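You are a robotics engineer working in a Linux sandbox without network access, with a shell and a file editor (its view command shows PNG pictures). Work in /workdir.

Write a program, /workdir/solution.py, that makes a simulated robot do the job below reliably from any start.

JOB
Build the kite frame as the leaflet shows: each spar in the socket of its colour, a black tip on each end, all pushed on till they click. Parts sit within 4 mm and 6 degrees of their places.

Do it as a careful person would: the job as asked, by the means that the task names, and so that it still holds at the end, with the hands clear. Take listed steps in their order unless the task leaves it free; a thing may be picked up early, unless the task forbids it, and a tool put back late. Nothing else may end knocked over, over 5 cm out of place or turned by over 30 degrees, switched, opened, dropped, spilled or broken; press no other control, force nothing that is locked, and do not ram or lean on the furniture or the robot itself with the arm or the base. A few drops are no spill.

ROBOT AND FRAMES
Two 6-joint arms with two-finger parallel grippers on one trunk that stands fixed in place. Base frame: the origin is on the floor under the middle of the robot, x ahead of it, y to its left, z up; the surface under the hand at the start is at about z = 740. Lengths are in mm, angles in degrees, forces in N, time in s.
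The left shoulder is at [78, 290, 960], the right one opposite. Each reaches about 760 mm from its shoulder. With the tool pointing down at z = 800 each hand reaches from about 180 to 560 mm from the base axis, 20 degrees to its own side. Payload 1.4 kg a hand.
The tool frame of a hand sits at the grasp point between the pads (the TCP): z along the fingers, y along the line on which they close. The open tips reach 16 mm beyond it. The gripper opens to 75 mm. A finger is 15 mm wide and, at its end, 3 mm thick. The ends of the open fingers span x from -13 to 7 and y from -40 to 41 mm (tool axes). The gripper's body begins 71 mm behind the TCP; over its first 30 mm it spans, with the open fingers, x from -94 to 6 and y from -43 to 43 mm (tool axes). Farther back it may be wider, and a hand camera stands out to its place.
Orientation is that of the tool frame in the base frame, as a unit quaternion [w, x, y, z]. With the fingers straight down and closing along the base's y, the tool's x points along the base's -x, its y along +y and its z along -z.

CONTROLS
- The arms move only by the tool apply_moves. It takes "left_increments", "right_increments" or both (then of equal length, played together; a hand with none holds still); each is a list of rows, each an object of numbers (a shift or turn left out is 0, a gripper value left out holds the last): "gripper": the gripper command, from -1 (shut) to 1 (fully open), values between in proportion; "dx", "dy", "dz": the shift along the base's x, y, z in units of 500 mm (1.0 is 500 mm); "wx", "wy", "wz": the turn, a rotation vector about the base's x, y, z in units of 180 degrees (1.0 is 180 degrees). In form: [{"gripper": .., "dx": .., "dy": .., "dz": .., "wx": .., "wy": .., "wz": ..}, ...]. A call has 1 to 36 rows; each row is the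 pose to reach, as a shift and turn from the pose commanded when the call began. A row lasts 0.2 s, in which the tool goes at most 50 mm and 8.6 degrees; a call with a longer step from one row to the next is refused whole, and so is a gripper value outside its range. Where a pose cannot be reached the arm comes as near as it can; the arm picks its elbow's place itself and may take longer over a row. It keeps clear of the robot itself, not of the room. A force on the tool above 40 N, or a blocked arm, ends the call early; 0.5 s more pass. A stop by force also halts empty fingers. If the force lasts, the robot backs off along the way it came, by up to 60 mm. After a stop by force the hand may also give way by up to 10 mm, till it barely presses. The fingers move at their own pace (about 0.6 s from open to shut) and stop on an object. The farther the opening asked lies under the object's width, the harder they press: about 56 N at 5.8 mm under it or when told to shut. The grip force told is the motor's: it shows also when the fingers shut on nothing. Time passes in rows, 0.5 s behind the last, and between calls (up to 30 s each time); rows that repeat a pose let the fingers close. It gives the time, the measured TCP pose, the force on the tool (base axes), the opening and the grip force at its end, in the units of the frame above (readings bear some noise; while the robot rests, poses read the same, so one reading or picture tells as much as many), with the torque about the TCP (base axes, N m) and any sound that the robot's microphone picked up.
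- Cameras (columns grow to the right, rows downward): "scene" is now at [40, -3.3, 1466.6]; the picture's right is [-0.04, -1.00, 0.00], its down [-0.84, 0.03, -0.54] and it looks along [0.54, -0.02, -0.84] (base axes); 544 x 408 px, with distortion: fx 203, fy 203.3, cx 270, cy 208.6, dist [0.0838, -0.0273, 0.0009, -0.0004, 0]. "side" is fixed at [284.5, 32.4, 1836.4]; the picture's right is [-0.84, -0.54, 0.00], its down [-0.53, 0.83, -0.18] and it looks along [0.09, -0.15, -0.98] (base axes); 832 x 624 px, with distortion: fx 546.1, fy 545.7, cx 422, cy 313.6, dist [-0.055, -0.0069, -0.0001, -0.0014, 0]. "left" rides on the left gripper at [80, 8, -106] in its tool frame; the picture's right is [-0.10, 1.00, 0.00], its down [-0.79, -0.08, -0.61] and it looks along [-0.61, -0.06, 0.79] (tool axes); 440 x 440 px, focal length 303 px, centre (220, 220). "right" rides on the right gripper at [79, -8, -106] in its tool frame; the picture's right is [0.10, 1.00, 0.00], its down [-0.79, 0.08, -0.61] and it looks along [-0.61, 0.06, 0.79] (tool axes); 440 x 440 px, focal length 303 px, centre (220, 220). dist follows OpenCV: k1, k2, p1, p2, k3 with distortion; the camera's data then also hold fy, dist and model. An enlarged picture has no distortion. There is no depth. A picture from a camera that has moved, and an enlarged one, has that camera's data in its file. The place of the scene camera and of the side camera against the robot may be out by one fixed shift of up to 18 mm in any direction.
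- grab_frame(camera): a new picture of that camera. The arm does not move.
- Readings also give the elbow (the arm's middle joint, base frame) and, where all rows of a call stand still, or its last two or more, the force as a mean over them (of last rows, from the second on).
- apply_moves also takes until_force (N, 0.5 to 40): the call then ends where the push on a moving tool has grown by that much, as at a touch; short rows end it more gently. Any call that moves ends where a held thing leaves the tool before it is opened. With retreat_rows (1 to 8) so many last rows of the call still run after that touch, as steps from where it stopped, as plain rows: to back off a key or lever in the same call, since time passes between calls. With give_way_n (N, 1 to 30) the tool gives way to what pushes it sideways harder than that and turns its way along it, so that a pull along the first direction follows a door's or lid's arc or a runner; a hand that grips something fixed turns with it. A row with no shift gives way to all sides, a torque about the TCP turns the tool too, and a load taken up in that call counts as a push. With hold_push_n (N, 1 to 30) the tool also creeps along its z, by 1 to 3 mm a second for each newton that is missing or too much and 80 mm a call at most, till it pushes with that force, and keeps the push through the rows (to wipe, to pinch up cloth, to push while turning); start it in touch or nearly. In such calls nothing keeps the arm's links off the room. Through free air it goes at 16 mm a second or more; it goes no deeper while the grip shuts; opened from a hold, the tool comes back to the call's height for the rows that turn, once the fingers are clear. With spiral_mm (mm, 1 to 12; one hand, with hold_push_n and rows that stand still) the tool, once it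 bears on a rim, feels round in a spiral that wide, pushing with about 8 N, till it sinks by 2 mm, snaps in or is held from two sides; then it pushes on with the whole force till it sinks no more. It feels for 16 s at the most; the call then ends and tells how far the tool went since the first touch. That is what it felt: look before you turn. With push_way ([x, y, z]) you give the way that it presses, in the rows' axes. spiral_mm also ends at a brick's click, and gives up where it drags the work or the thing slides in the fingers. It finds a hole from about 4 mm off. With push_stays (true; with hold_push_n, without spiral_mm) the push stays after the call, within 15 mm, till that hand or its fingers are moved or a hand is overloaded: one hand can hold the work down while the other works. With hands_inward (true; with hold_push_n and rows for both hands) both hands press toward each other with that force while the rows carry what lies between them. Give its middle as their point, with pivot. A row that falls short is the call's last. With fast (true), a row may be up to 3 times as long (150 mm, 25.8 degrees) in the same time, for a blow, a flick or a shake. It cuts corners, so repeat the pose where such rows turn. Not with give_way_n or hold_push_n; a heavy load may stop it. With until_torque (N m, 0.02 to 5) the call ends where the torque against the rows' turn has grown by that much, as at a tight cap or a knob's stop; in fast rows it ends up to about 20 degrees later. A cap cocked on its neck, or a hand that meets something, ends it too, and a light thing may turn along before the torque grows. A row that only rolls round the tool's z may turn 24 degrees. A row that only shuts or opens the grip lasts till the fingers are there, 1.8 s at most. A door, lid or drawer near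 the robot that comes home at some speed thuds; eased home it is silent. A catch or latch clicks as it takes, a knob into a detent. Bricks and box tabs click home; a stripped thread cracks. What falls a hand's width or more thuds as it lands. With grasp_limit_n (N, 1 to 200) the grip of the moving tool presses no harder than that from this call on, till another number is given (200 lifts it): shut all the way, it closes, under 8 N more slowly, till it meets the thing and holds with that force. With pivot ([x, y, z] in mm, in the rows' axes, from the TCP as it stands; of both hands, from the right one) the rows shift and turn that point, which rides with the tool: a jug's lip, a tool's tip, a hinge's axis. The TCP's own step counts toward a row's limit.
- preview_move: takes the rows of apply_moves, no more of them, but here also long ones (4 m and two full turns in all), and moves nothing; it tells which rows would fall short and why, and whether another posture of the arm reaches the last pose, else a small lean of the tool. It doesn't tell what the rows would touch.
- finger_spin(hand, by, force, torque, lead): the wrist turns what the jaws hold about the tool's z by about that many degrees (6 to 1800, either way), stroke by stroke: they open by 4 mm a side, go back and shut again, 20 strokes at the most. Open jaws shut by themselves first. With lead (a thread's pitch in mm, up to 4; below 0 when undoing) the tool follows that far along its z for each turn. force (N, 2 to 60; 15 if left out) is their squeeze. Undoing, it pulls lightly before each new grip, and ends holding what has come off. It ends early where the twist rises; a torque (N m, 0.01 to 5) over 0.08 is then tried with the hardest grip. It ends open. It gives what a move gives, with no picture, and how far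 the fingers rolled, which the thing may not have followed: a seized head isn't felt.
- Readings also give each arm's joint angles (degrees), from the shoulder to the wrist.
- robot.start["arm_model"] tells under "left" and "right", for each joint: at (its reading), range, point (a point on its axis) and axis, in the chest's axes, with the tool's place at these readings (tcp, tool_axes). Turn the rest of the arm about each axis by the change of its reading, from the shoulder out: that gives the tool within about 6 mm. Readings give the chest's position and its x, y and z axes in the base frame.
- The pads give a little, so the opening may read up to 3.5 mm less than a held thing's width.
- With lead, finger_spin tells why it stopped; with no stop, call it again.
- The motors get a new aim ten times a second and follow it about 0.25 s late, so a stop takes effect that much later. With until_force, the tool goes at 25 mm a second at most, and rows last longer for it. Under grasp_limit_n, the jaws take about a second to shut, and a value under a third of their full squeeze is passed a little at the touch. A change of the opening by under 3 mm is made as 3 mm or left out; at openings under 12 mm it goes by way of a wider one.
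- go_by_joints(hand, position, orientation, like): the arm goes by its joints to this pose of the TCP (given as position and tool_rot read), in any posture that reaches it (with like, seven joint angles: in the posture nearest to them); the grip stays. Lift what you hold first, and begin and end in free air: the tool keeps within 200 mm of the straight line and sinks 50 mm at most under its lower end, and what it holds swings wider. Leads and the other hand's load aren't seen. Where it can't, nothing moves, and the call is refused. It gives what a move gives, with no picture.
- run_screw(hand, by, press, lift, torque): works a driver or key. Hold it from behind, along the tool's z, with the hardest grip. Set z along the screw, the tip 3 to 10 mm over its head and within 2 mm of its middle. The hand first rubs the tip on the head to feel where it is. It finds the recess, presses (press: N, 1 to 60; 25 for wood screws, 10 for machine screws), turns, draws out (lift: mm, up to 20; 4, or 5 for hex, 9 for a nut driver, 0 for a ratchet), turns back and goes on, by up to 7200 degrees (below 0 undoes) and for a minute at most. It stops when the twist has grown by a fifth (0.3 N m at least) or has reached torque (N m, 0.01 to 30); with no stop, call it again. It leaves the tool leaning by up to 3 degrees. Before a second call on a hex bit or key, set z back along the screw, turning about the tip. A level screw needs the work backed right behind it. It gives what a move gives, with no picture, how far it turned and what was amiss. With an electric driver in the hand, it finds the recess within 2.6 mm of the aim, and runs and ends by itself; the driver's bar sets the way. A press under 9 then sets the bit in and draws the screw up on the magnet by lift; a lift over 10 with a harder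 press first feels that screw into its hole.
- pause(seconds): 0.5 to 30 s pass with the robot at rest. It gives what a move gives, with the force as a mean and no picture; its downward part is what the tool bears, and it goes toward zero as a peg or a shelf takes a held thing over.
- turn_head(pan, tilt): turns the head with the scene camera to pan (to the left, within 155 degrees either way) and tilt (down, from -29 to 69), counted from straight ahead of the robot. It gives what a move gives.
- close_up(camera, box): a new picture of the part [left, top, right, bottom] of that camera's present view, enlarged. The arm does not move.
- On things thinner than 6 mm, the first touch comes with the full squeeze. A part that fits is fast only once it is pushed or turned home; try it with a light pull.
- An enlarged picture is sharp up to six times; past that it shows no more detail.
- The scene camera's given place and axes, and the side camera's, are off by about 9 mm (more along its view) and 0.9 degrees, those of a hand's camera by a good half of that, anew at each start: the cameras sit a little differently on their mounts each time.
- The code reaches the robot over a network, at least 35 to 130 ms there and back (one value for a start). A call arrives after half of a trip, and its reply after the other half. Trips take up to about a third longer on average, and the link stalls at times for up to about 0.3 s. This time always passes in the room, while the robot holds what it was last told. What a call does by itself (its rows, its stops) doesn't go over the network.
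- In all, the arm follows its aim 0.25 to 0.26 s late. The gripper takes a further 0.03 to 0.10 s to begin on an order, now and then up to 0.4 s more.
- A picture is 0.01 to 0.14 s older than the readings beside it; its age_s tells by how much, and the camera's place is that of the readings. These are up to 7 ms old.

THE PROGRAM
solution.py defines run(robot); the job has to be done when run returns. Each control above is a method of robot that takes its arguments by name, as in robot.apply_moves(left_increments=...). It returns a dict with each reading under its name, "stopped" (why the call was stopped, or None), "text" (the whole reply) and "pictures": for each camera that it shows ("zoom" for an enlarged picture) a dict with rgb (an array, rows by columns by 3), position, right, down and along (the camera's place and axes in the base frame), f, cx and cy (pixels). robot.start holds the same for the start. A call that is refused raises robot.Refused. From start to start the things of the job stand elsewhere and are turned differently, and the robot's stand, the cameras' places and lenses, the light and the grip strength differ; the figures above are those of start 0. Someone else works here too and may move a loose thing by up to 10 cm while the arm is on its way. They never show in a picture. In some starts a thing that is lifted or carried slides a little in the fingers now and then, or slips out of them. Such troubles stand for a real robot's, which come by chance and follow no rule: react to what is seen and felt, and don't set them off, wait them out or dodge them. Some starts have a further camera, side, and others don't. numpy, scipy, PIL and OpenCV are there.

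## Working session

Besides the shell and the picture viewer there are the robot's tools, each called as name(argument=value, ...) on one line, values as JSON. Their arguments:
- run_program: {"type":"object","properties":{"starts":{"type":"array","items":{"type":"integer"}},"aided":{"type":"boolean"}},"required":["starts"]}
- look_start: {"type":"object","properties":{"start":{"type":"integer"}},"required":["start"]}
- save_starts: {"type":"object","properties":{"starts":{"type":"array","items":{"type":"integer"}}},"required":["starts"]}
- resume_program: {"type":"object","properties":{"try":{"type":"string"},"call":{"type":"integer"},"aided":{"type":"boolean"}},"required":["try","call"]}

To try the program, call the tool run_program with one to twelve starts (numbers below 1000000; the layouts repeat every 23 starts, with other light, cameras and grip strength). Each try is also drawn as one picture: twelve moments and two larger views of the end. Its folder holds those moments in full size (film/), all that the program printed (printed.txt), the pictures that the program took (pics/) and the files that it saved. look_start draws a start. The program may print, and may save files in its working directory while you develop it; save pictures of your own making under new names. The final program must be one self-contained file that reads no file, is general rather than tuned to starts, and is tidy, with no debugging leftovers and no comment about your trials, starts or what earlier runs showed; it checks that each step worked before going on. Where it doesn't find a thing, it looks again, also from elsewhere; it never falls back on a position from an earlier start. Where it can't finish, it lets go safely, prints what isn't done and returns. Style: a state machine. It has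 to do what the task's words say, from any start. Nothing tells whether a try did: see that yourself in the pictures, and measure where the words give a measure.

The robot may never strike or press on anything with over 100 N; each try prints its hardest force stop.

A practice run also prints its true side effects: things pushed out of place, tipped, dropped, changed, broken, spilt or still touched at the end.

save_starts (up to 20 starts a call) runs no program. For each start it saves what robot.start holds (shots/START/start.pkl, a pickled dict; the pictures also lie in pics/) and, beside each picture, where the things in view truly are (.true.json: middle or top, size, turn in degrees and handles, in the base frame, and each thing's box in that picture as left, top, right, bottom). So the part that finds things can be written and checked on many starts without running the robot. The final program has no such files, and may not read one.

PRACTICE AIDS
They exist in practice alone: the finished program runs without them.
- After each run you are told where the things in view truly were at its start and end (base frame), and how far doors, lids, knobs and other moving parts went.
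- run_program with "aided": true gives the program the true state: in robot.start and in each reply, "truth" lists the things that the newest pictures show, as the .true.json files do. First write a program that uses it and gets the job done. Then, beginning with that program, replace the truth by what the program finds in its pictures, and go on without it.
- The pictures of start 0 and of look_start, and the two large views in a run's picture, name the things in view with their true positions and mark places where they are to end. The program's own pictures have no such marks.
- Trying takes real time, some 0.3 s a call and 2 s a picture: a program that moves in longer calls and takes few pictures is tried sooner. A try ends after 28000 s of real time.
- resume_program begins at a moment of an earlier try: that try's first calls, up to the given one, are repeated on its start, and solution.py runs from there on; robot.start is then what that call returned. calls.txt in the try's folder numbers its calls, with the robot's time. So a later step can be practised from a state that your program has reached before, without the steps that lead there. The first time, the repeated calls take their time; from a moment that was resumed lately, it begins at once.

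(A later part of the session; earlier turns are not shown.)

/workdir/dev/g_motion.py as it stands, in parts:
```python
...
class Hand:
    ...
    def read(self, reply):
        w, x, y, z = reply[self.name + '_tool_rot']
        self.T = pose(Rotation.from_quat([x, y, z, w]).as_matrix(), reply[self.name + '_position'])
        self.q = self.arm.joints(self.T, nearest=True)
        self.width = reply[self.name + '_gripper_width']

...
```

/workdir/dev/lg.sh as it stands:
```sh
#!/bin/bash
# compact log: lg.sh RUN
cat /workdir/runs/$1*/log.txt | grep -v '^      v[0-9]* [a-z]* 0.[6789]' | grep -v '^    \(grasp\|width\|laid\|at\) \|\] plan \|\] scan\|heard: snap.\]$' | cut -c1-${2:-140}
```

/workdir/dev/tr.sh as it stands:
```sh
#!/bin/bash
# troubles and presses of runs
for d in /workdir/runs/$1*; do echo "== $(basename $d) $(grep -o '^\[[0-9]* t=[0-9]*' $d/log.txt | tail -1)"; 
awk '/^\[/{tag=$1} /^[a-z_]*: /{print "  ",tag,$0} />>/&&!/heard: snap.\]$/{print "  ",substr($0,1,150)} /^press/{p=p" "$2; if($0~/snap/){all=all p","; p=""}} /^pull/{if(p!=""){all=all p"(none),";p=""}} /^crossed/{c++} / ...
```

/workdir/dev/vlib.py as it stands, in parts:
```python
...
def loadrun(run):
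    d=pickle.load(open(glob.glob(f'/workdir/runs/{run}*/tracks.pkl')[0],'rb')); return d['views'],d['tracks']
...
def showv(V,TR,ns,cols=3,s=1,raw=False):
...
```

run_program(starts=[114,116,119,125,126,127,128,129,130,131,132,133])

```text
start 114: the program ran to its end; ended at 952 s after 487 calls; force stops 0; side effects: none; picture: runs/032_start114/film.png
truly, at the start (base frame, mm): centre cross middle [557.0, 133.0, 757.0], turned 84.0 degrees; yellow spar middle [578.0, -227.0, 759.0], turned -114.0 degrees; spar tip middle [505.0, 346.0, 761.0], turned -23.0 degrees; blue spar middle [600.0, -200.0, 759.0], turned -114.0 degrees; spar tip middle [651.0, -443.0, 761.0], turned -12.0 degrees; red spar middle [613.0, -169.0, 759.0], turned -114.0 degrees; spar tip middle [545.0, 329.0, 761.0], turned -23.0 degrees; green spar middle [572.0, -262.0, 759.0], turned -114.0 degrees; spar tip middle [694.0, -452.0, 761.0], turned -12.0 degrees; tip board middle [524.0, 337.0, 748.0], turned -113.0 degrees
truly, at the end (base frame, mm): centre cross middle [445.0, 177.0, 757.0], turned 14.0 degrees; yellow spar middle [373.0, 159.0, 748.0], turned -76.0 degrees; spar tip middle [316.0, 144.0, 748.0], turned 104.0 degrees; blue spar middle [578.0, 211.0, 748.0], turned 105.0 degrees; spar tip middle [489.0, 4.0, 748.0], turned -166.0 degrees; red spar middle [421.0, 271.0, 748.0], turned -166.0 degrees; spar tip middle [695.0, 241.0, 747.0], turned -76.0 degrees; green spar middle [469.0, 83.0, 748.0], turned -166.0 degrees; spar tip middle [401.0, 350.0, 748.0], turned 14.0 degrees; tip board middle [523.0, 338.0, 748.0], turned -113.0 degrees; spar rest middle [571.0, -220.0, 750.0], turned -113.0 degrees
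2 recoveries; The kite frame is built.

start 116: the program ran to its end; ended at 917 s after 489 calls; force stops 0; side effects: none; picture: runs/032_start116/film.png
truly, at the start (base frame, mm): centre cross middle [412.0, 388.0, 757.0], turned 82.0 degrees; yellow spar middle [426.0, -213.0, 759.0], turned -85.0 degrees; spar tip middle [550.0, 265.0, 761.0], turned -28.0 degrees; blue spar middle [433.0, -178.0, 759.0], turned -85.0 degrees; spar tip middle [387.0, -389.0, 761.0], turned 34.0 degrees; red spar middle [430.0, -144.0, 759.0], turned -85.0 degrees; spar tip middle [589.0, 244.0, 761.0], turned -28.0 degrees; green spar middle [438.0, -246.0, 759.0], turned -85.0 degrees; spar tip middle [424.0, -365.0, 761.0], turned 34.0 degrees; tip board middle [405.0, -378.0, 748.0], turned -56.0 degrees; spar rest middle [425.0, -195.0, 750.0], turned -85.0 degrees; tip board middle [568.0, 254.0, 748.0], turned -118.0 degrees
truly, at the end (base frame, mm): centre cross middle [426.0, 142.0, 757.0], turned -3.0 degrees; yellow spar middle [352.0, 146.0, 748.0], turned -93.0 degrees; spar tip middle [293.0, 149.0, 748.0], turned 87.0 degrees; blue spar middle [563.0, 134.0, 748.0], turned 87.0 degrees; spar tip middle [436.0, 319.0, 748.0], turned -3.0 degrees; red spar middle [432.0, 238.0, 748.0], turned 177.0 degrees; spar tip middle [684.0, 128.0, 747.0], turned -93.0 degrees; green spar middle [421.0, 45.0, 748.0], turned -3.0 degrees; spar tip middle [417.0, -36.0, 748.0], turned 177.0 degrees; tip board middle [405.0, -378.0, 748.0], turned -56.0 degrees; spar rest middle [426.0, -209.0, 750.0], turned -85.0 degrees; tip board middle [567.0, 255.0, 748.0], turned -118.0 degrees
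0 recoveries; The kite frame is built.

start 119: the program ran to its end; ended at 1040 s after 530 calls; force stops 0; side effects: none; picture: runs/032_start119/film.png
truly, at the start (base frame, mm): centre cross middle [560.0, 129.0, 757.0], turned -8.0 degrees; yellow spar middle [470.0, -46.0, 759.0], turned -77.0 degrees; spar tip middle [546.0, 377.0, 761.0], turned 26.0 degrees; blue spar middle [471.0, -11.0, 759.0], turned -77.0 degrees; spar tip middle [598.0, -257.0, 761.0], turned 28.0 degrees; red spar middle [463.0, 22.0, 759.0], turned -77.0 degrees; spar tip middle [585.0, 397.0, 761.0], turned 26.0 degrees; green spar middle [486.0, -77.0, 759.0], turned -77.0 degrees; spar tip middle [636.0, -236.0, 761.0], turned 28.0 degrees; spar rest middle [466.0, -29.0, 750.0], turned -77.0 degrees; tip board middle [565.0, 386.0, 748.0], turned -63.0 degrees; tip board middle [617.0, -248.0, 748.0], turned -62.0 degrees
truly, at the end (base frame, mm): centre cross middle [408.0, 359.0, 757.0], turned -49.0 degrees; yellow spar middle [359.0, 415.0, 748.0], turned -139.0 degrees; spar tip middle [579.0, 165.0, 747.0], turned -139.0 degrees; blue spar middle [499.0, 256.0, 748.0], turned 42.0 degrees; spar tip middle [275.0, 241.0, 748.0], turned 131.0 degrees; red spar middle [481.0, 423.0, 748.0], turned 131.0 degrees; spar tip middle [320.0, 459.0, 748.0], turned 41.0 degrees; green spar middle [336.0, 295.0, 748.0], turned -49.0 degrees; spar tip middle [542.0, 477.0, 748.0], turned -49.0 degrees; tip board middle [563.0, 384.0, 748.0], turned -63.0 degrees; tip board middle [616.0, -250.0, 748.0], turned -60.0 degrees
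2 recoveries; The kite frame is built.

start 125: the program ran to its end; ended at 933 s after 473 calls; force stops 0; side effects: none; picture: runs/032_start125/film.png
truly, at the start (base frame, mm): centre cross middle [575.0, 227.0, 757.0], turned 154.0 degrees; yellow spar middle [565.0, -273.0, 759.0], turned -80.0 degrees; spar tip middle [446.0, 203.0, 761.0], turned 8.0 degrees; blue spar middle [569.0, -238.0, 759.0], turned -80.0 degrees; spar tip middle [482.0, -410.0, 761.0], turned 14.0 degrees; red spar middle [563.0, -204.0, 759.0], turned -80.0 degrees; spar tip middle [489.0, 209.0, 761.0], turned 8.0 degrees; green spar middle [580.0, -305.0, 759.0], turned -80.0 degrees; spar tip middle [525.0, -399.0, 761.0], turned 14.0 degrees; tip board middle [467.0, 205.0, 748.0], turned -82.0 degrees; tip board middle [503.0, -405.0, 748.0], turned -75.0 degrees; spar rest middle [562.0, -256.0, 750.0], turned -80.0 degrees
truly, at the end (base frame, mm): centre cross middle [367.0, 65.0, 757.0], turned 14.0 degrees; yellow spar middle [295.0, 48.0, 748.0], turned -77.0 degrees; spar tip middle [238.0, 34.0, 748.0], turned 103.0 degrees; blue spar middle [500.0, 97.0, 748.0], turned 104.0 degrees; spar tip middle [409.0, -108.0, 748.0], turned -166.0 degrees; red spar middle [344.0, 159.0, 748.0], turned -166.0 degrees; spar tip middle [618.0, 126.0, 747.0], turned 102.0 degrees; green spar middle [390.0, -29.0, 748.0], turned -167.0 degrees; spar tip middle [325.0, 239.0, 748.0], turned 13.0 degrees; tip board middle [502.0, -406.0, 748.0], turned -75.0 degrees; tip board middle [466.0, 202.0, 748.0], turned -82.0 degrees; spar rest middle [564.0, -263.0, 750.0], turned -80.0 degrees
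0 recoveries; The kite frame is built.

start 126: the program ran to its end; ended at 831 s after 420 calls; force stops 0; side effects: none; picture: runs/032_start126/film.png
truly, at the start (base frame, mm): centre cross middle [502.0, 298.0, 757.0], turned 21.0 degrees; yellow spar middle [547.0, -195.0, 759.0], turned -94.0 degrees; spar tip middle [508.0, 404.0, 761.0], turned -20.0 degrees; blue spar middle [558.0, -162.0, 759.0], turned -94.0 degrees; spar tip middle [504.0, -389.0, 761.0], turned -32.0 degrees; red spar middle [560.0, -128.0, 759.0], turned -94.0 degrees; spar tip middle [550.0, 389.0, 761.0], turned -20.0 degrees; green spar middle [553.0, -230.0, 759.0], turned -94.0 degrees; spar tip middle [542.0, -412.0, 761.0], turned -32.0 degrees; tip board middle [528.0, 395.0, 748.0], turned -110.0 degrees; tip board middle [522.0, -401.0, 748.0], turned -122.0 degrees; spar rest middle [548.0, -178.0, 750.0], turned -94.0 degrees
truly, at the end (base frame, mm): centre cross middle [425.0, 122.0, 757.0], turned -122.0 degrees; yellow spar middle [465.0, 184.0, 748.0], turned 147.0 degrees; spar tip middle [287.0, -97.0, 747.0], turned 148.0 degrees; blue spar middle [352.0, 6.0, 748.0], turned -32.0 degrees; spar tip middle [275.0, 217.0, 748.0], turned 59.0 degrees; red spar middle [507.0, 70.0, 748.0], turned 58.0 degrees; spar tip middle [497.0, 234.0, 748.0], turned -32.0 degrees; green spar middle [344.0, 173.0, 748.0], turned 58.0 degrees; spar tip middle [576.0, 26.0, 748.0], turned -122.0 degrees; tip board middle [519.0, -399.0, 748.0], turned -122.0 degrees; tip board middle [528.0, 398.0, 748.0], turned -111.0 degrees; spar rest middle [547.0, -169.0, 750.0], turned -93.0 degrees
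0 recoveries; The kite frame is built.

start 127: the program ran to its end; ended at 990 s after 503 calls; force stops 0; side effects: none; picture: runs/032_start127/film.png
truly, at the start (base frame, mm): centre cross middle [418.0, 244.0, 757.0], turned 115.0 degrees; yellow spar middle [590.0, -248.0, 759.0], turned -62.0 degrees; spar tip middle [596.0, 167.0, 761.0], turned 30.0 degrees; blue spar middle [582.0, -214.0, 759.0], turned -62.0 degrees; spar tip middle [472.0, -455.0, 761.0], turned 34.0 degrees; red spar middle [566.0, -184.0, 759.0], turned -62.0 degrees; spar tip middle [634.0, 189.0, 761.0], turned 30.0 degrees; green spar middle [614.0, -274.0, 759.0], turned -62.0 degrees; spar tip middle [508.0, -430.0, 761.0], turned 34.0 degrees; tip board middle [490.0, -444.0, 748.0], turned -56.0 degrees; tip board middle [614.0, 177.0, 748.0], turned -60.0 degrees
truly, at the end (base frame, mm): centre cross middle [348.0, 123.0, 757.0], turned -33.0 degrees; yellow spar middle [286.0, 163.0, 748.0], turned -123.0 degrees; spar tip middle [236.0, 195.0, 748.0], turned 57.0 degrees; blue spar middle [463.0, 49.0, 748.0], turned 58.0 degrees; spar tip middle [566.0, -16.0, 747.0], turned -122.0 degrees; red spar middle [400.0, 204.0, 748.0], turned 147.0 degrees; spar tip middle [252.0, -27.0, 748.0], turned -33.0 degrees; green spar middle [296.0, 41.0, 748.0], turned 147.0 degrees; spar tip middle [444.0, 273.0, 748.0], turned -33.0 degrees; tip board middle [489.0, -445.0, 748.0], turned -56.0 degrees; spar rest middle [583.0, -237.0, 750.0], turned -61.0 degrees
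1 recoveries; The kite frame is built.

start 128: the program ran to its end; ended at 1138 s after 578 calls; force stops 0; side effects: none; picture: runs/032_start128/film.png
truly, at the start (base frame, mm): centre cross middle [442.0, -51.0, 757.0], turned -32.0 degrees; yellow spar middle [448.0, -256.0, 759.0], turned -96.0 degrees; spar tip middle [405.0, 397.0, 761.0], turned -19.0 degrees; blue spar middle [460.0, -224.0, 759.0], turned -96.0 degrees; spar tip middle [635.0, -332.0, 761.0], turned -24.0 degrees; red spar middle [463.0, -190.0, 759.0], turned -96.0 degrees; spar tip middle [447.0, 383.0, 761.0], turned -19.0 degrees; green spar middle [453.0, -291.0, 759.0], turned -96.0 degrees; spar tip middle [675.0, -349.0, 761.0], turned -24.0 degrees; spar rest middle [449.0, -239.0, 750.0], turned -96.0 degrees; tip board middle [424.0, 389.0, 748.0], turned -108.0 degrees
truly, at the end (base frame, mm): centre cross middle [424.0, 158.0, 757.0], turned -47.0 degrees; yellow spar middle [373.0, 212.0, 748.0], turned -137.0 degrees; spar tip middle [333.0, 255.0, 748.0], turned 43.0 degrees; blue spar middle [517.0, 58.0, 748.0], turned 44.0 degrees; spar tip middle [294.0, 35.0, 748.0], turned 133.0 degrees; red spar middle [494.0, 224.0, 748.0], turned 133.0 degrees; spar tip middle [601.0, -31.0, 747.0], turned -137.0 degrees; green spar middle [353.0, 91.0, 748.0], turned 133.0 degrees; spar tip middle [554.0, 280.0, 748.0], turned -47.0 degrees; tip board middle [424.0, 387.0, 748.0], turned -109.0 degrees; spar rest middle [448.0, -247.0, 750.0], turned -95.0 degrees
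2 recoveries; The kite frame is built.

start 129: the program ran to its end; ended at 981 s after 489 calls; force stops 0; side effects: none; picture: runs/032_start129/film.png
truly, at the start (base frame, mm): centre cross middle [467.0, 402.0, 757.0], turned 172.0 degrees; yellow spar middle [525.0, -57.0, 759.0], turned -112.0 degrees; spar tip middle [634.0, 410.0, 761.0], turned -19.0 degrees; blue spar middle [546.0, -28.0, 759.0], turned -112.0 degrees; spar tip middle [511.0, -267.0, 761.0], turned -18.0 degrees; red spar middle [558.0, 3.0, 759.0], turned -112.0 degrees; spar tip middle [676.0, 395.0, 761.0], turned -19.0 degrees; green spar middle [520.0, -91.0, 759.0], turned -112.0 degrees; spar tip middle [553.0, -281.0, 761.0], turned -18.0 degrees; tip board middle [531.0, -275.0, 748.0], turned -108.0 degrees
truly, at the end (base frame, mm): centre cross middle [404.0, 337.0, 757.0], turned -43.0 degrees; yellow spar middle [350.0, 388.0, 748.0], turned -134.0 degrees; spar tip middle [592.0, 160.0, 747.0], turned -133.0 degrees; blue spar middle [503.0, 243.0, 748.0], turned 47.0 degrees; spar tip middle [281.0, 207.0, 748.0], turned 137.0 degrees; red spar middle [470.0, 407.0, 748.0], turned 137.0 degrees; spar tip middle [243.0, 325.0, 747.0], turned 52.0 degrees; green spar middle [337.0, 266.0, 748.0], turned 136.0 degrees; spar tip middle [526.0, 467.0, 748.0], turned -43.0 degrees; tip board middle [531.0, -274.0, 748.0], turned -108.0 degrees
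0 recoveries; Not done: a joint that has popped out or not been heard to click

start 130: the program ran to its end; ended at 868 s after 432 calls; force stops 0; side effects: none; picture: runs/032_start130/film.png
truly, at the start (base frame, mm): centre cross middle [555.0, 190.0, 757.0], turned 7.0 degrees; yellow spar middle [398.0, -215.0, 759.0], turned -86.0 degrees; spar tip middle [540.0, 363.0, 761.0], turned 8.0 degrees; blue spar middle [405.0, -181.0, 759.0], turned -86.0 degrees; spar tip middle [596.0, -385.0, 761.0], turned -23.0 degrees; red spar middle [403.0, -147.0, 759.0], turned -86.0 degrees; spar tip middle [583.0, 369.0, 761.0], turned 8.0 degrees; green spar middle [409.0, -249.0, 759.0], turned -86.0 degrees; spar tip middle [637.0, -402.0, 761.0], turned -23.0 degrees; tip board middle [561.0, 365.0, 748.0], turned -82.0 degrees; spar rest middle [397.0, -198.0, 750.0], turned -86.0 degrees; tip board middle [615.0, -394.0, 748.0], turned -113.0 degrees
truly, at the end (base frame, mm): centre cross middle [384.0, 254.0, 757.0], turned -15.0 degrees; yellow spar middle [313.0, 274.0, 748.0], turned -111.0 degrees; spar tip middle [256.0, 290.0, 748.0], turned 75.0 degrees; blue spar middle [516.0, 218.0, 748.0], turned 75.0 degrees; spar tip middle [337.0, 83.0, 748.0], turned 165.0 degrees; red spar middle [410.0, 348.0, 748.0], turned 165.0 degrees; spar tip middle [633.0, 186.0, 747.0], turned -105.0 degrees; green spar middle [359.0, 161.0, 748.0], turned 164.0 degrees; spar tip middle [432.0, 426.0, 748.0], turned -15.0 degrees; spar rest middle [397.0, -206.0, 750.0], turned -86.0 degrees; tip board middle [560.0, 368.0, 748.0], turned -81.0 degrees; tip board middle [614.0, -393.0, 748.0], turned -113.0 degrees
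0 recoveries; The kite frame is built.

start 131: the program ran to its end; ended at 1270 s after 691 calls; force stops 0; side effects: none; picture: runs/032_start131/film.png
truly, at the start (base frame, mm): centre cross middle [462.0, 163.0, 757.0], turned 68.0 degrees; yellow spar middle [595.0, -27.0, 759.0], turned -113.0 degrees; spar tip middle [634.0, 449.0, 761.0], turned -39.0 degrees; blue spar middle [616.0, 1.0, 759.0], turned -113.0 degrees; spar tip middle [460.0, -305.0, 761.0], turned 32.0 degrees; red spar middle [630.0, 32.0, 759.0], turned -113.0 degrees; spar tip middle [668.0, 422.0, 761.0], turned -39.0 degrees; green spar middle [590.0, -61.0, 759.0], turned -113.0 degrees; spar tip middle [497.0, -282.0, 761.0], turned 32.0 degrees; tip board middle [478.0, -295.0, 748.0], turned -58.0 degrees
truly, at the end (base frame, mm): centre cross middle [405.0, 218.0, 757.0], turned -19.0 degrees; yellow spar middle [335.0, 243.0, 748.0], turned 70.0 degrees; spar tip middle [295.0, -117.0, 747.0], turned 153.0 degrees; blue spar middle [238.0, -225.0, 746.0], turned -28.0 degrees; spar tip middle [460.0, -305.0, 761.0], turned 32.0 degrees; red spar middle [437.0, 310.0, 748.0], turned 161.0 degrees; spar tip middle [264.0, 356.0, 747.0], turned 63.0 degrees; green spar middle [373.0, 127.0, 748.0], turned 161.0 degrees; spar tip middle [497.0, -282.0, 761.0], turned 32.0 degrees; tip board middle [478.0, -295.0, 748.0], turned -58.0 degrees
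13 recoveries; Not done: tip of the blue spar, tip of the green spar, tip of the red spar, a joint that has popped out or not been heard to click

start 132: the program ran to its end; ended at 990 s after 527 calls; force stops 0; side effects: none; picture: runs/032_start132/film.png
truly, at the start (base frame, mm): centre cross middle [452.0, -98.0, 757.0], turned -39.0 degrees; yellow spar middle [470.0, -261.0, 759.0], turned -81.0 degrees; spar tip middle [464.0, 256.0, 761.0], turned 14.0 degrees; blue spar middle [473.0, -226.0, 759.0], turned -81.0 degrees; spar tip middle [428.0, -400.0, 761.0], turned -31.0 degrees; red spar middle [468.0, -192.0, 759.0], turned -81.0 degrees; spar tip middle [507.0, 267.0, 761.0], turned 14.0 degrees; green spar middle [483.0, -293.0, 759.0], turned -81.0 degrees; spar tip middle [466.0, -422.0, 761.0], turned -31.0 degrees; spar rest middle [467.0, -243.0, 750.0], turned -81.0 degrees; tip board middle [446.0, -411.0, 748.0], turned -120.0 degrees; tip board middle [485.0, 260.0, 748.0], turned -76.0 degrees
truly, at the end (base frame, mm): centre cross middle [365.0, 76.0, 757.0], turned 13.0 degrees; yellow spar middle [292.0, 59.0, 748.0], turned -77.0 degrees; spar tip middle [616.0, 135.0, 747.0], turned -77.0 degrees; blue spar middle [498.0, 107.0, 747.0], turned 104.0 degrees; spar tip middle [405.0, -98.0, 748.0], turned -167.0 degrees; red spar middle [343.0, 170.0, 748.0], turned -167.0 degrees; spar tip middle [235.0, 46.0, 748.0], turned 103.0 degrees; green spar middle [387.0, -18.0, 748.0], turned -167.0 degrees; spar tip middle [324.0, 250.0, 748.0], turned 13.0 degrees; tip board middle [448.0, -406.0, 748.0], turned -121.0 degrees; spar rest middle [465.0, -233.0, 750.0], turned -82.0 degrees; tip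 board middle [483.0, 260.0, 748.0], turned -76.0 degrees
0 recoveries; The kite frame is built.

start 133: the program ran to its end; ended at 1196 s after 559 calls; force stops 1, the hardest at 40 N; side effects: none; picture: runs/032_start133/film.png
truly, at the start (base frame, mm): centre cross middle [552.0, 150.0, 757.0], turned 127.0 degrees; yellow spar middle [621.0, -233.0, 759.0], turned -99.0 degrees; spar tip middle [526.0, 371.0, 761.0], turned 9.0 degrees; blue spar middle [635.0, -201.0, 759.0], turned -99.0 degrees; spar tip middle [607.0, -354.0, 761.0], turned 7.0 degrees; red spar middle [641.0, -168.0, 759.0], turned -99.0 degrees; spar tip middle [569.0, 379.0, 761.0], turned 9.0 degrees; green spar middle [625.0, -268.0, 759.0], turned -99.0 degrees; spar tip middle [651.0, -349.0, 761.0], turned 7.0 degrees; tip board middle [547.0, 374.0, 748.0], turned -80.0 degrees; tip board middle [628.0, -352.0, 748.0], turned -83.0 degrees
truly, at the end (base frame, mm): centre cross middle [541.0, 220.0, 757.0], turned 58.0 degrees; yellow spar middle [502.0, 157.0, 748.0], turned -32.0 degrees; spar tip middle [471.0, 107.0, 748.0], turned -33.0 degrees; blue spar middle [612.0, 336.0, 748.0], turned 149.0 degrees; spar tip middle [692.0, 126.0, 748.0], turned -122.0 degrees; red spar middle [458.0, 271.0, 748.0], turned -122.0 degrees; spar tip middle [676.0, 439.0, 747.0], turned -32.0 degrees; green spar middle [623.0, 169.0, 748.0], turned -122.0 degrees; spar tip middle [389.0, 314.0, 748.0], turned 58.0 degrees; tip board middle [546.0, 373.0, 748.0], turned -81.0 degrees; tip board middle [626.0, -352.0, 748.0], turned -84.0 degrees
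4 recoveries; The kite frame is built.
```

```bash
cd /workdir; bash dev/tr.sh 032 2>&1 | cut -c1-200
```

```text
== 032_start114 [486 t=949
   [183 pick: a pose is out of reach
   [336 align: the part does not settle in line
   The kite frame is built.
   presses:  19, 19, 19, 19, 23, 23, 23, 23, crossings 10 close_ins 37
== 032_start116 [488 t=914
   The kite frame is built.
   presses:  19, 19, 19, 19, 23, 23, 23, 23, crossings 14 close_ins 46
== 032_start119 [529 t=1038
   [86 pick: a pose is out of reach
   [355 test: the part is not fast
   The kite frame is built.
   presses:  19, 19, 19, 19, 23 26 29(none), 23, 23, 23, 23, crossings 15 close_ins 51
== 032_start125 [472 t=930
   The kite frame is built.
   presses:  19, 19, 19, 19, 23, 23, 23, 23, crossings 12 close_ins 34
== 032_start126 [419 t=828
   The kite frame is built.
   presses:  19, 19, 19, 19, 23, 23, 23, 23, crossings 10 close_ins 21
== 032_start127 [502 t=987
   [337 pick: the tip does not lie as expected
   The kite frame is built.
   presses:  19, 19, 19, 19, 23, 23, 23, 23, crossings 13 close_ins 36
== 032_start128 [577 t=1135
   [124 align: the part does not settle in line
      >> 412 None ['heard: pop']
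      >> 414 None ['heard: snap, snap']
   [476 test: the part is not fast
   The kite frame is built.
   presses:  19, 19, 19, 19, 23 26, 23, 23 26 29(none), 23, 23, crossings 15 close_ins 58
== 032_start129 [488 t=979
      >> 472 stopped in row 12 (left hand): the arm was blocked; the commanded pose is now the measured one ['stopped in row 12 (left hand): the arm was 
      >> 474 stopped in row 11 (left hand): the arm was blocked; the commanded pose is now the measured one ['stopped in row 11 (left hand): the arm was 
   Not done: a joint that has popped out or not been heard to click
   presses:  19, 19, 19, 19, 23 26 29(none), 23 26 29(none), 23 26 29(none), 23 26 29(none), crossings 12 close_ins 31
== 032_start130 [431 t=866
   The kite frame is built.
   presses:  19, 19, 19, 19, 23, 23, 23, 23, crossings 8 close_ins 24
== 032_start131 [690 t=1268
   [67 pick: a pose is out of reach
   [320 align: the part does not settle in line
   [348 align: the part does not settle in line
      >> 411 None ['heard: pop']
   [409 align: the part has shifted in the fingers
   [436 insert: the part does not find its seat
   [450 align: the seat is not seen
      >> 548 None ['heard: pop']
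   [547 test: the part is not fast
   [560 align: the seat is not seen
   [572 align: the part does not settle in line
   [600 align: the part does not settle in line
   [621 present: the tip does not sit right in the fingers
      >> 628 stopped in row 6 (right hand): the arm was blocked (upper arm on something outside); the commanded pose is now the measured one ['the right 
   [624 lay: a move was cut short: stopped in row 6 (right hand): the arm was blocked (upper arm on something outside); the commanded pose is now the measured one
      >> 629 None ['the right upper arm leant on something, up to 33 N', 'hardest press of base, trunk or arm so far: 45 N']
      >> 630 None ['the right upper arm leant on something, up to 26 N', 'hardest press of base, trunk or arm so far: 45 N']
      >> 633 None ['the right upper arm leant on something, up to 25 N', 'hardest press of base, trunk or arm so far: 45 N']
      >> 634 None ['hardest press of base, trunk or arm so far: 45 N']
      >> 635 None ['hardest press of base, trunk or arm so far: 45 N']
      >> 636 None ['heard: thud', 'hardest press of base, trunk or arm so far: 45 N']
      >> 637 None ['hardest press of base, trunk or arm so far: 45 N']
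      >> 638 None ['hardest press of base, trunk or arm so far: 45 N']
      >> 640 None ['hardest press of base, trunk or arm so far: 45 N']
      >> 642 None ['hardest press of base, trunk or arm so far: 45 N']
      >> 643 None ['hardest press of base, trunk or arm so far: 45 N']
      >> 644 None ['hardest press of base, trunk or arm so far: 45 N']
      >> 645 None ['hardest press of base, trunk or arm so far: 45 N']
      >> 648 None ['hardest press of base, trunk or arm so far: 45 N']
      >> 649 None ['hardest press of base, trunk or arm so far: 45 N']
      >> 651 None ['hardest press of base, trunk or arm so far: 45 N']
      >> 652 None ['hardest press of base, trunk or arm so far: 45 N']
      >> 654 None ['hardest press of base, trunk or arm so far: 45 N']
      >> 656 None ['hardest press of base, trunk or arm so far: 45 N']
      >> 658 None ['hardest press of base, trunk or arm so far: 45 N']
      >> 660 None ['hardest press of base, trunk or arm so far: 45 N']
      >> 662 None ['hardest press of base, trunk or arm so far: 45 N']
      >> 664 None ['hardest press of base, trunk or arm so far: 45 N']
      >> 666 None ['hardest press of base, trunk or arm so far: 45 N']
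      >> 668 None ['hardest press of base, trunk or arm so far: 45 N']
   [652 align: the part does not settle in line
      >> 669 None ['hardest press of base, trunk or arm so far: 45 N']
      >> 670 None ['hardest press of base, trunk or arm so far: 45 N']
      >> 671 None ['hardest press of base, trunk or arm so far: 45 N']
      >> 672 None ['hardest press of base, trunk or arm so far: 45 N']
      >> 673 None ['hardest press of base, trunk or arm so far: 45 N']
      >> 674 None ['hardest press of base, trunk or arm so far: 45 N']
      >> 677 None ['hardest press of base, trunk or arm so far: 45 N']
      >> 678 None ['hardest press of base, trunk or arm so far: 45 N']
      >> 679 None ['hardest press of base, trunk or arm so far: 45 N']
      >> 680 None ['hardest press of base, trunk or arm so far: 45 N']
      >> 681 None ['hardest press of base, trunk or arm so far: 45 N']
      >> 682 None ['hardest press of base, trunk or arm so far: 45 N']
      >> 685 None ['hardest press of base, trunk or arm so far: 45 N']
      >> 686 None ['hardest press of base, trunk or arm so far: 45 N']
      >> 687 None ['hardest press of base, trunk or arm so far: 45 N']
      >> 688 None ['hardest press of base, trunk or arm so far: 45 N']
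      >> 689 None ['hardest press of base, trunk or arm so far: 45 N']
      >> 690 None ['hardest press of base, trunk or arm so far: 45 N']
      >> 691 None ['hardest press of base, trunk or arm so far: 45 N']
   Not done: tip of the blue spar, tip of the green spar, tip of the red spar, a joint that has popped out or not been heard to click
   presses:  19, 19, 19, 19, 23 26 29(none), 23 26 29(none), crossings 15 close_ins 110
== 032_start132 [526 t=988
   The kite frame is built.
   presses:  19, 19, 19, 19, 23, 23, 23, 23, crossings 13 close_ins 50
== 032_start133 [558 t=1193
   [291 pick: a pose is out of reach
   [295 pick: the fingers stopped at 0.0 mm on the tip
   [400 pick: a pose is out of reach
      >> 420 stopped in row 1 (right hand): the force on the tool passed its limit at 40 N (the readings are from after the stop); the commanded pose is 
   [414 lay: a move was cut short: stopped in row 1 (right hand): the force on the tool passed its limit at 40 N (the readings are from after the stop); the commanded pose is now the measured one
   The kite frame is built.
   presses:  19, 19, 19, 19, 23, 23, 23, 23, crossings 10 close_ins 34
```

```bash
cd /workdir; bash dev/lg.sh 032_start129 150 | grep -A200 -m1 'press 2[3-9]' | grep -v 'inspect\|lay \|pick \|      v[0-9]* tip' | head -90
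```

```text
press 23 [-13.6  -0.4  -3.3] 
press 26 [-16.3  -0.3 -10.9] 
press 29 [-18.1   1.1 -15. ] 
[320 t=628] test   
pull [-12.1  -0.  -17.6]
[322 t=632] release   
[334 t=659] present   
      closed [14.7 -1.6 -2.2]
[341 t=677] align   
      v82 end 0.57 d [-1.8 -3.   3.9] a 0.4
      closed [ 6.6  0.4 -0.8]
      closed [ 6.9  0.  -0.3]
[346 t=682] insert   
crossed [-11.   -1.   -0.1]
in [-12.3   0.6   0.1]
seen [-12.3  -0.5   0.2]
[349 t=687] press   
press 23 [-13.9  -0.5  -0.6] 
press 26 [-14.2  -1.5  -1.3] 
press 29 [-14.4  -1.8  -1.8] 
[352 t=702] test   
pull [-9.7 -2.1 -2.5]
[354 t=706] release   
[386 t=773] present   
      closed [13.9 -1.2 -1.4]
[394 t=790] align   
      closed [ 7.7 -0.2 -0. ]
[397 t=793] insert   
crossed [-11.   -0.6   0.8]
in [-12.9  -0.8   0.7]
seen [-12.9  -1.4   0.8]
[400 t=798] press   
press 23 [-13.5  -2.9  -0.6] 
press 26 [-13.9  -2.6  -1.6] 
press 29 [-14.3  -1.2  -0.2] 
[403 t=812] test   
pull [-9.7 -1.5 -1.4]
[405 t=817] release   
[438 t=881] present   
      closed [13.7  0.7 -2.4]
[446 t=901] align   
      closed [ 6.8 -0.1  0.9]
      closed [ 8.3  1.2 -0.3]
      closed [ 5.9 -0.6  0.6]
[453 t=908] insert   
crossed [-1.7 -0.4  0.5]
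in [-2.7 -0.5 -0.3]
[456 t=917] align   
      closed [ 6.7 -0.4  0.1]
      closed [ 7.7 -0.  -0.6]
[461 t=922] insert   
crossed [-0.2 -2.9 -0.5]
in [-1.5 -3.6 -0.3]
[464 t=930] align   
      closed [6.5 0.7 0. ]
[467 t=933] insert   
crossed [-10.4   1.6   0.2]
in [-11.3   1.5   0.7]
seen [-11.3   0.5   0.3]
[470 t=938] press   
press 23 [-12.8   2.4  -1.5] 
   >> 472 stopped in row 12 (left hand): the arm was blocked; the commanded pose is now the measured one ['stopped in row 12 (left hand): the arm was 
press 26 [-13.3   0.9  -0.3] 
   >> 474 stopped in row 11 (left hand): the arm was blocked; the commanded pose is now the measured one ['stopped in row 11 (left hand): the arm was 
press 29 [-13.6   0.3  -1. ] 
[475 t=954] test   
pull [-11.    0.1  -2.8]
[477 t=959] release   
[480 t=964] put_down   
[488 t=979] finish   
Not done: a joint that has popped out or not been heard to click
```

```bash
cd /workdir; sed -n '/^\[2[89][0-9] .*present/,/^\[32[0-9] .*release/p' runs/032_start129/log.txt | cut -c1-110; tail -27 dev/vlib.py
```

```text
    return loadpic(f),log
def loadrun(run):
    d=pickle.load(open(glob.glob(f'/workdir/runs/{run}*/tracks.pkl')[0],'rb')); return d['views'],d['tracks']
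def mkview(v):
    rgb=cv2.imdecode(v['png'],1); R=v['T'][:3,:3]
    return View(dict(rgb=rgb,right=R[:,0],down=R[:,1],along=R[:,2],position=v['T'][:3,3],f=v['f'],cx=v['centre'][0],cy=v['centre'][1]),v['tint'])
def oth(t): return [(SHAPES[n] if isinstance(n,str) else finger_shape(n),T) for n,T in t['others']]
def showv(V,TR,ns,cols=3,s=1,raw=False):
    ims=[]
    for n in ns:
        v=mkview(V[n]); im=None; ts=[t for t in TR if t['view']==n]
        if len(ts)>3: ts=[max(ts,key=lambda t:t['support'])]
        im=cv2.resize(((v.rgb/255)**.7*255).astype(np.uint8),None,fx=s,fy=s,interpolation=cv2.INTER_CUBIC); C=inverse(v.T)
        for t in ([] if raw else ts):
            o=Outline(v,SHAPES[t['name']],C@t['T'],[(a,C@b) for a,b in oth(t)]); px,_=o.seen(v,C@t['T'])
            for p,k in zip(px,o.outer): cv2.circle(im,tuple(int(round(x)) for x in ((p+.5)*s-.5)*4),3,(255,0,255) if k else (0,255,255),-1,cv2.LINE_AA,2)
        cv2.putText(im,f"v{n} "+' '.join('%.2f'%t['support'] for t in ts),(3,14),0,.5,(255,255,255),1); ims.append(im)
    sheet(ims,cols)
def zoomv(V,TR,n,k=0,s=2,box=None,T=None,kind=None):
    v=mkview(V[n]); t=[t for t in TR if t['view']==n][k]; C=inverse(v.T)
    base=((v.rgb/255)**.7*255) if kind is None else np.dstack([v.kind(kind)*255]*3)
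    im=cv2.resize(base.astype(np.uint8),None,fx=s,fy=s,interpolation=cv2.INTER_CUBIC); T=t['T'] if T is None else T
    o=Outline(v,SHAPES[t['name']],C@T,[(a,C@b) for a,b in oth(t)]); px,_=o.seen(v,C@T)
    for p,ou in zip(px,o.outer): cv2.circle(im,tuple(int(round(x)) for x in ((p+.5)*s-.5)*4),3,(255,0,255) if ou else (0,255,255),-1,cv2.LINE_AA,2)
    c=(px.min(0)+px.max(0))/2*s if box is None else np.array(box)*s; h=440; w=360
    x0=int(np.clip(c[0]-w//2,0,im.shape[1]-w)); y0=int(np.clip(c[1]-h//2-20,0,im.shape[0]-h-40)); im=im[y0:y0+h+40,x0:x0+w].copy()
    cv2.putText(im,f"v{n} {t['support']:.2f}",(3,14),0,.5,(255,255,255),1); return im
```

```bash
cd /workdir; sed -n '/^\[3[01][0-9] .*present/,/^\[55[0-9] /p' runs/032_start131/log.txt | cut -c1-100 | grep -v 'v[0-9]* tip [01].[6789]\|v[0-9]* tip 1' | head -190
```

```text
(no output)
```

```bash
cd /workdir; sed -n '/^\[27[0-9] /,/^\[32[0-9] .*release/p' runs/032_start129/log.txt | cut -c1-110 | tail -42; echo;  awk '/^\[/{n=substr($1,2)+0} n>=305 && n<=560' runs/032_start131/log.txt | cut -c1-100 | grep -v 'v[0-9]* tip [01].[6789]\|v[0-9]* tip 1' | head -150
```

```text
      v67 cross 0.92 d [ 0.2  0.4 -0.2] a 0.2
[288 t=553] insert   
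crossed [-10.2   0.4  -0.2]
in [-15.    1.1  -0.5]
      v68 cross 0.65 d [-0.1 -0.8 -0.2] a 0.3
seen [-14.3   1.   -0.1]
[291 t=559] press   
   >> 292 None ['heard: snap']
press 19 [-15.5   1.1  -0.3] snap
[292 t=564] release   
[295 t=569] plan tip [ 292.6 -263.4  747. ] 
    grasp working 0.0s
[295 t=569] pick tip [ 292.6 -263.4  747. ] right
      v69 tip 0.87 d [-7.5 -3.3 -3.4] a 2.3
      v69 tip 0.56 d [ 9.5  2.3 -0.2] a 4.3
      v70 tip 0.80 d [ 1.6 -1.   5.3] a 2.9
      v70 tip 0.49 d [-2.2  0.7  1. ] a 0.3
    width 12.9
[304 t=588] present   
      v71 tip 1.04 d [ 3.6 -0.8  1.2] a 1.1
      v72 cross 0.77 d [ 0.3 -0.1 -0.3] a 0.5
      v73 tip 0.97 d [ 0.7  0.8 -1.6] a 1.7
      v73 end 0.87 d [-1.4 29.6 -4.6] a 2.5
      closed [13.8  2.5  3.2]
[311 t=605] align   
      v74 tip 1.02 d [-0.9 -0.6  1.6] a 2.3
      v74 end 0.82 d [ -2.  -18.7   6.6] a 1.7
      closed [ 6.3  0.2 -1. ]
      v75 tip 0.89 d [-0.3 -0.   1. ] a 1.9
      v75 end 0.73 d [-0.2  0.5 -0. ] a 0.7
[314 t=608] insert   
crossed [-11.   -0.7   0.4]
in [-13.1   0.1   0.5]
      v76 end 0.74 d [0.  0.2 0.7] a 0.2
seen [-13.1  -0.1  -0.3]
[317 t=613] press   
press 23 [-13.6  -0.4  -3.3] 
press 26 [-16.3  -0.3 -10.9] 
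press 29 [-18.1   1.1 -15. ] 
[320 t=628] test   
pull [-12.1  -0.  -17.6]
[322 t=632] release   

[307 t=595] insert   
crossed [-11.8  -1.    0.9]
in [-25.4   0.   -0.8]
[310 t=603] align   
      v80 end 0.75 d [ -2.4 -13.1   5.2] a 1.2
      closed [ 7.   0.4 -0.5]
      v81 end 0.70 d [ 3.2 15.6 -7. ] a 1.8
      closed [6.7 0.  0.4]
      v82 end 0.62 d [ 0.7 -3.7  0.4] a 0.6
      closed [ 6.9  0.3 -0.3]
      v83 end 0.61 d [-0.7  0.4  1.1] a 0.4
[317 t=611] insert   
crossed [-10.2  -2.1  -0.6]
in [-25.6  -2.4  -0.9]
[320 t=620] align   
      v84 end 0.73 d [ 3.3  4.5 -0.2] a 0.3
      closed [ 6.8 -1.2  0.1]
      v85 end 0.56 d [-2.   2.7 -3.1] a 1.0
      closed [ 7.2 -0.2 -0.7]
      v86 end 0.55 d [ 1.4 -2.5  1.3] a 0.2
      closed [ 7.8  1.3 -0.1]
      v87 end 0.55 d [-2.4 -5.2  0.8] a 1.0
      closed [ 6.7 -1.5  0.1]
      v88 end 0.63 d [-0.1  1.2  0.6] a 0.2
      closed [6.6 0.5 0.8]
      v89 end 0.74 d [ -6.4 -18.4   5.9] a 1.2
      closed [ 6.9  0.3 -0.6]
      v90 end 0.70 d [ 6.9 19.7 -6.2] a 2.4
      closed [ 7.1 -0.1 -0. ]
      v91 end 0.73 d [ -5.7 -20.    6.5] a 1.7
      closed [ 7.5  0.  -0.4]
align: the part does not settle in line
[336 t=642] recover   
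[341 t=653] present   
      v93 cross 0.74 d [ 0.2 -0.8  0.8] a 0.1
      v94 end 0.86 d [15.2 17.6 11.8] a 8.5
      closed [13.6  2.3  4.4]
[348 t=669] align   
      v95 end 0.69 d [ -5.7 -12.5  -4.6] a 0.4
      closed [ 6.3  0.1 -0.5]
      v96 end 0.53 d [ 2.4 -3.1  4.4] a 1.0
      closed [7.6 0.2 1.4]
      v97 end 0.65 d [-0.9  4.  -1.5] a 0.8
      closed [ 7.2 -0.5 -1.1]
      v98 end 0.67 d [ 0.1 -1.3  1. ] a 0.4
      closed [ 6.9  0.  -1. ]
      v99 end 0.60 d [ 2.1  2.4 -0.7] a 1.0
      closed [7.  0.5 1. ]
      v100 end 0.62 d [-1.  -2.5 -0.7] a 0.4
      closed [ 7.3  0.  -0.6]
      v101 end 0.62 d [1.9 6.4 0.1] a 0.7
      closed [ 6.8 -0.2  0.9]
      v102 end 0.75 d [ -7.5 -24.2   5.3] a 1.1
      closed [ 7.  -0.5 -0.5]
align: the part does not settle in line
[364 t=691] recover   
[369 t=702] present   
      v104 cross 0.74 d [-0.2 -0.2  0.2] a 0.3
      v105 end 0.80 d [11.7 20.  10. ] a 9.0
      closed [14.4  1.   2.1]
[376 t=717] align   
      v106 end 0.68 d [-0.8 -8.1 -5.1] a 0.1
      closed [6.2 0.2 0.1]
      v107 end 0.55 d [ 3.4 -3.   4.8] a 1.2
      closed [7.4 0.5 0.2]
      v108 end 0.60 d [-1.9  5.9 -1.9] a 0.4
      closed [ 7.5 -0.3  0.3]
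      v109 end 0.58 d [ 0.7 -2.4  0.2] a 0.2
      closed [ 6.8  0.3 -0.2]
      v110 end 0.57 d [-0.9 -3.   1.3] a 0.2
      closed [ 6.9 -0.3 -1.8]
      v111 end 0.63 d [0.1 2.3 0.2] a 0.2
      closed [7.1 0.3 1.3]
      v112 end 0.61 d [-0.1 -1.2 -1.6] a 0.5
      closed [ 7.1  0.6 -0.6]
      v113 end 0.61 d [ 0.7 -0.2  0.6] a 0.2
[391 t=736] insert   
crossed [-11.1   3.   -0.9]
in [-25.7   3.5  -3.1]
[394 t=744] align   
      v114 end 0.68 d [4.9 6.6 0.3] a 0.6
      closed [ 6.5 -0.6  1.7]
      v115 end 0.58 d [-7.  -5.6 -1.5] a 0.8
      closed [ 6.6  0.3 -1.4]
      v116 end 0.63 d [2.3 0.8 0.4] a 0.5
      closed [ 7.9 -0.1 -0.2]
      v117 end 0.75 d [ -7.8 -24.4   7.7] a 1.2
      closed [7.6 0.8 0.6]
      v118 end 0.62 d [-1.4 -4.3  1.1] a 0.4
      closed [ 6.  -1.  -0.1]
      v119 end 0.67 d [-0.9 -1.3  0.5] a 0.9
[405 t=757] insert   
crossed [-5.1 -3.5  0.7]
in [-11.4  -3.7   0.5]
      v120 end 0.76 d [  0.5  31.8 -10.9] a 1.9
seen [-10.7 -35.9  11.5]
[409 t=765] align   
      v121 end 0.68 d [ 3.3 19.6 -6.3] a 0.3
   >> 411 None ['heard: pop']
      closed [ 8.5 -5.7  0.5]
      v122 tip 0.27 d [0.4 1.3 0.4] a 1.4
align: the part has shifted in the fingers
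[412 t=768] recover   
[416 t=777] present   
      v124 cross 0.74 d [ 0.4 -0.1 -0. ] a 0.2
      v125 end 0.85 d [18.7  9.2  6.7] a 9.9
      closed [13.7  1.5  1.9]
[423 t=792] align   
      v126 end 0.66 d [-2.7 -8.3 -2.4] a 0.4
      closed [ 6.5 -0.   0.4]
      v127 end 0.77 d [ -4.9 -17.5   6.8] a 0.7
      closed [ 7.9  0.2 -0.6]
      v128 end 0.61 d [ 4.3 13.8 -3.6] a 1.2
      closed [ 5.8 -0.4 -0.3]
      v129 end 0.75 d [ -3.9 -13.9   3.6] a 0.5
      closed [ 7.   0.3 -0.2]
      v130 end 0.66 d [-3.5 -5.7  1.3] a 0.5
      closed [7.3 0.7 0.4]
      v131 end 0.64 d [-0.2 -1.1  0.3] a 0.4
      closed [6.8 0.1 0.7]
      v132 end 0.75 d [ 0.   0.1 -0.1] a 1.1
[436 t=808] insert   
crossed [-3.1  8.3  1.2]
in [-5.8  9.6  2.6]
insert: the part does not find its seat
[438 t=813] recover   
[443 t=825] present   
      v134 cross 0.76 d [-0.2  0.3 -0.2] a 0.0
      v135 end 0.90 d [24.8 34.5  0.9] a 12.2
      closed [13.   0.7  1.4]
[450 t=840] align   
      v136 end 0.47 d [ 14.2 -14.4  -5. ] a 1.6
      closed [7.2 0.7 1. ]
      v137 end 0.40 d [-7.8  1.4  5.4] a 1.2
align: the seat is not seen
[453 t=842] recover   
[458 t=854] present   
      v139 cross 0.75 d [ 0.1 -0.2  0.3] a 0.1
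      v140 end 0.88 d [22.  22.1  4.4] a 9.1
      closed [13.6  2.4  3. ]
[465 t=869] align   
      v141 end 0.56 d [ -4.8 -26.8  -1.2] a 0.7
      closed [7.6 0.1 1.3]
      v142 end 0.78 d [ -5.  -12.5   7.3] a 1.2
      closed [ 7.3 -0.2 -0.9]
      v143 end 0.56 d [ 4.9 12.1 -4.1] a 1.5
      closed [6.8 0.4 0.3]
      v144 end 0.77 d [ -5.1 -12.5   4. ] a 1.3
      closed [ 6.6 -0.8  0.7]
      v145 end 0.79 d [-2.8 -6.   1.8] a 0.3
```

```bash
cd /workdir/dev; export OMP_NUM_THREADS=1 OPENBLAS_NUM_THREADS=1; cat > t42.py <<'EOF'
exec(open('/workdir/dev/vlib.py').read())
V,TR=loadrun(sys.argv[1]); showv(V,TR,[int(a) for a in sys.argv[2].split(',')],int(sys.argv[3]) if len(sys.argv)>3 else 3,1,len(sys.argv)>4)
EOF
python3 t42.py 032_start131 88,89,90,91,94,101; cp ../pics/m.png ../pics/m1.png; python3 t42.py 032_start129 73,74,75,76 4
```

```text
(no output)
```

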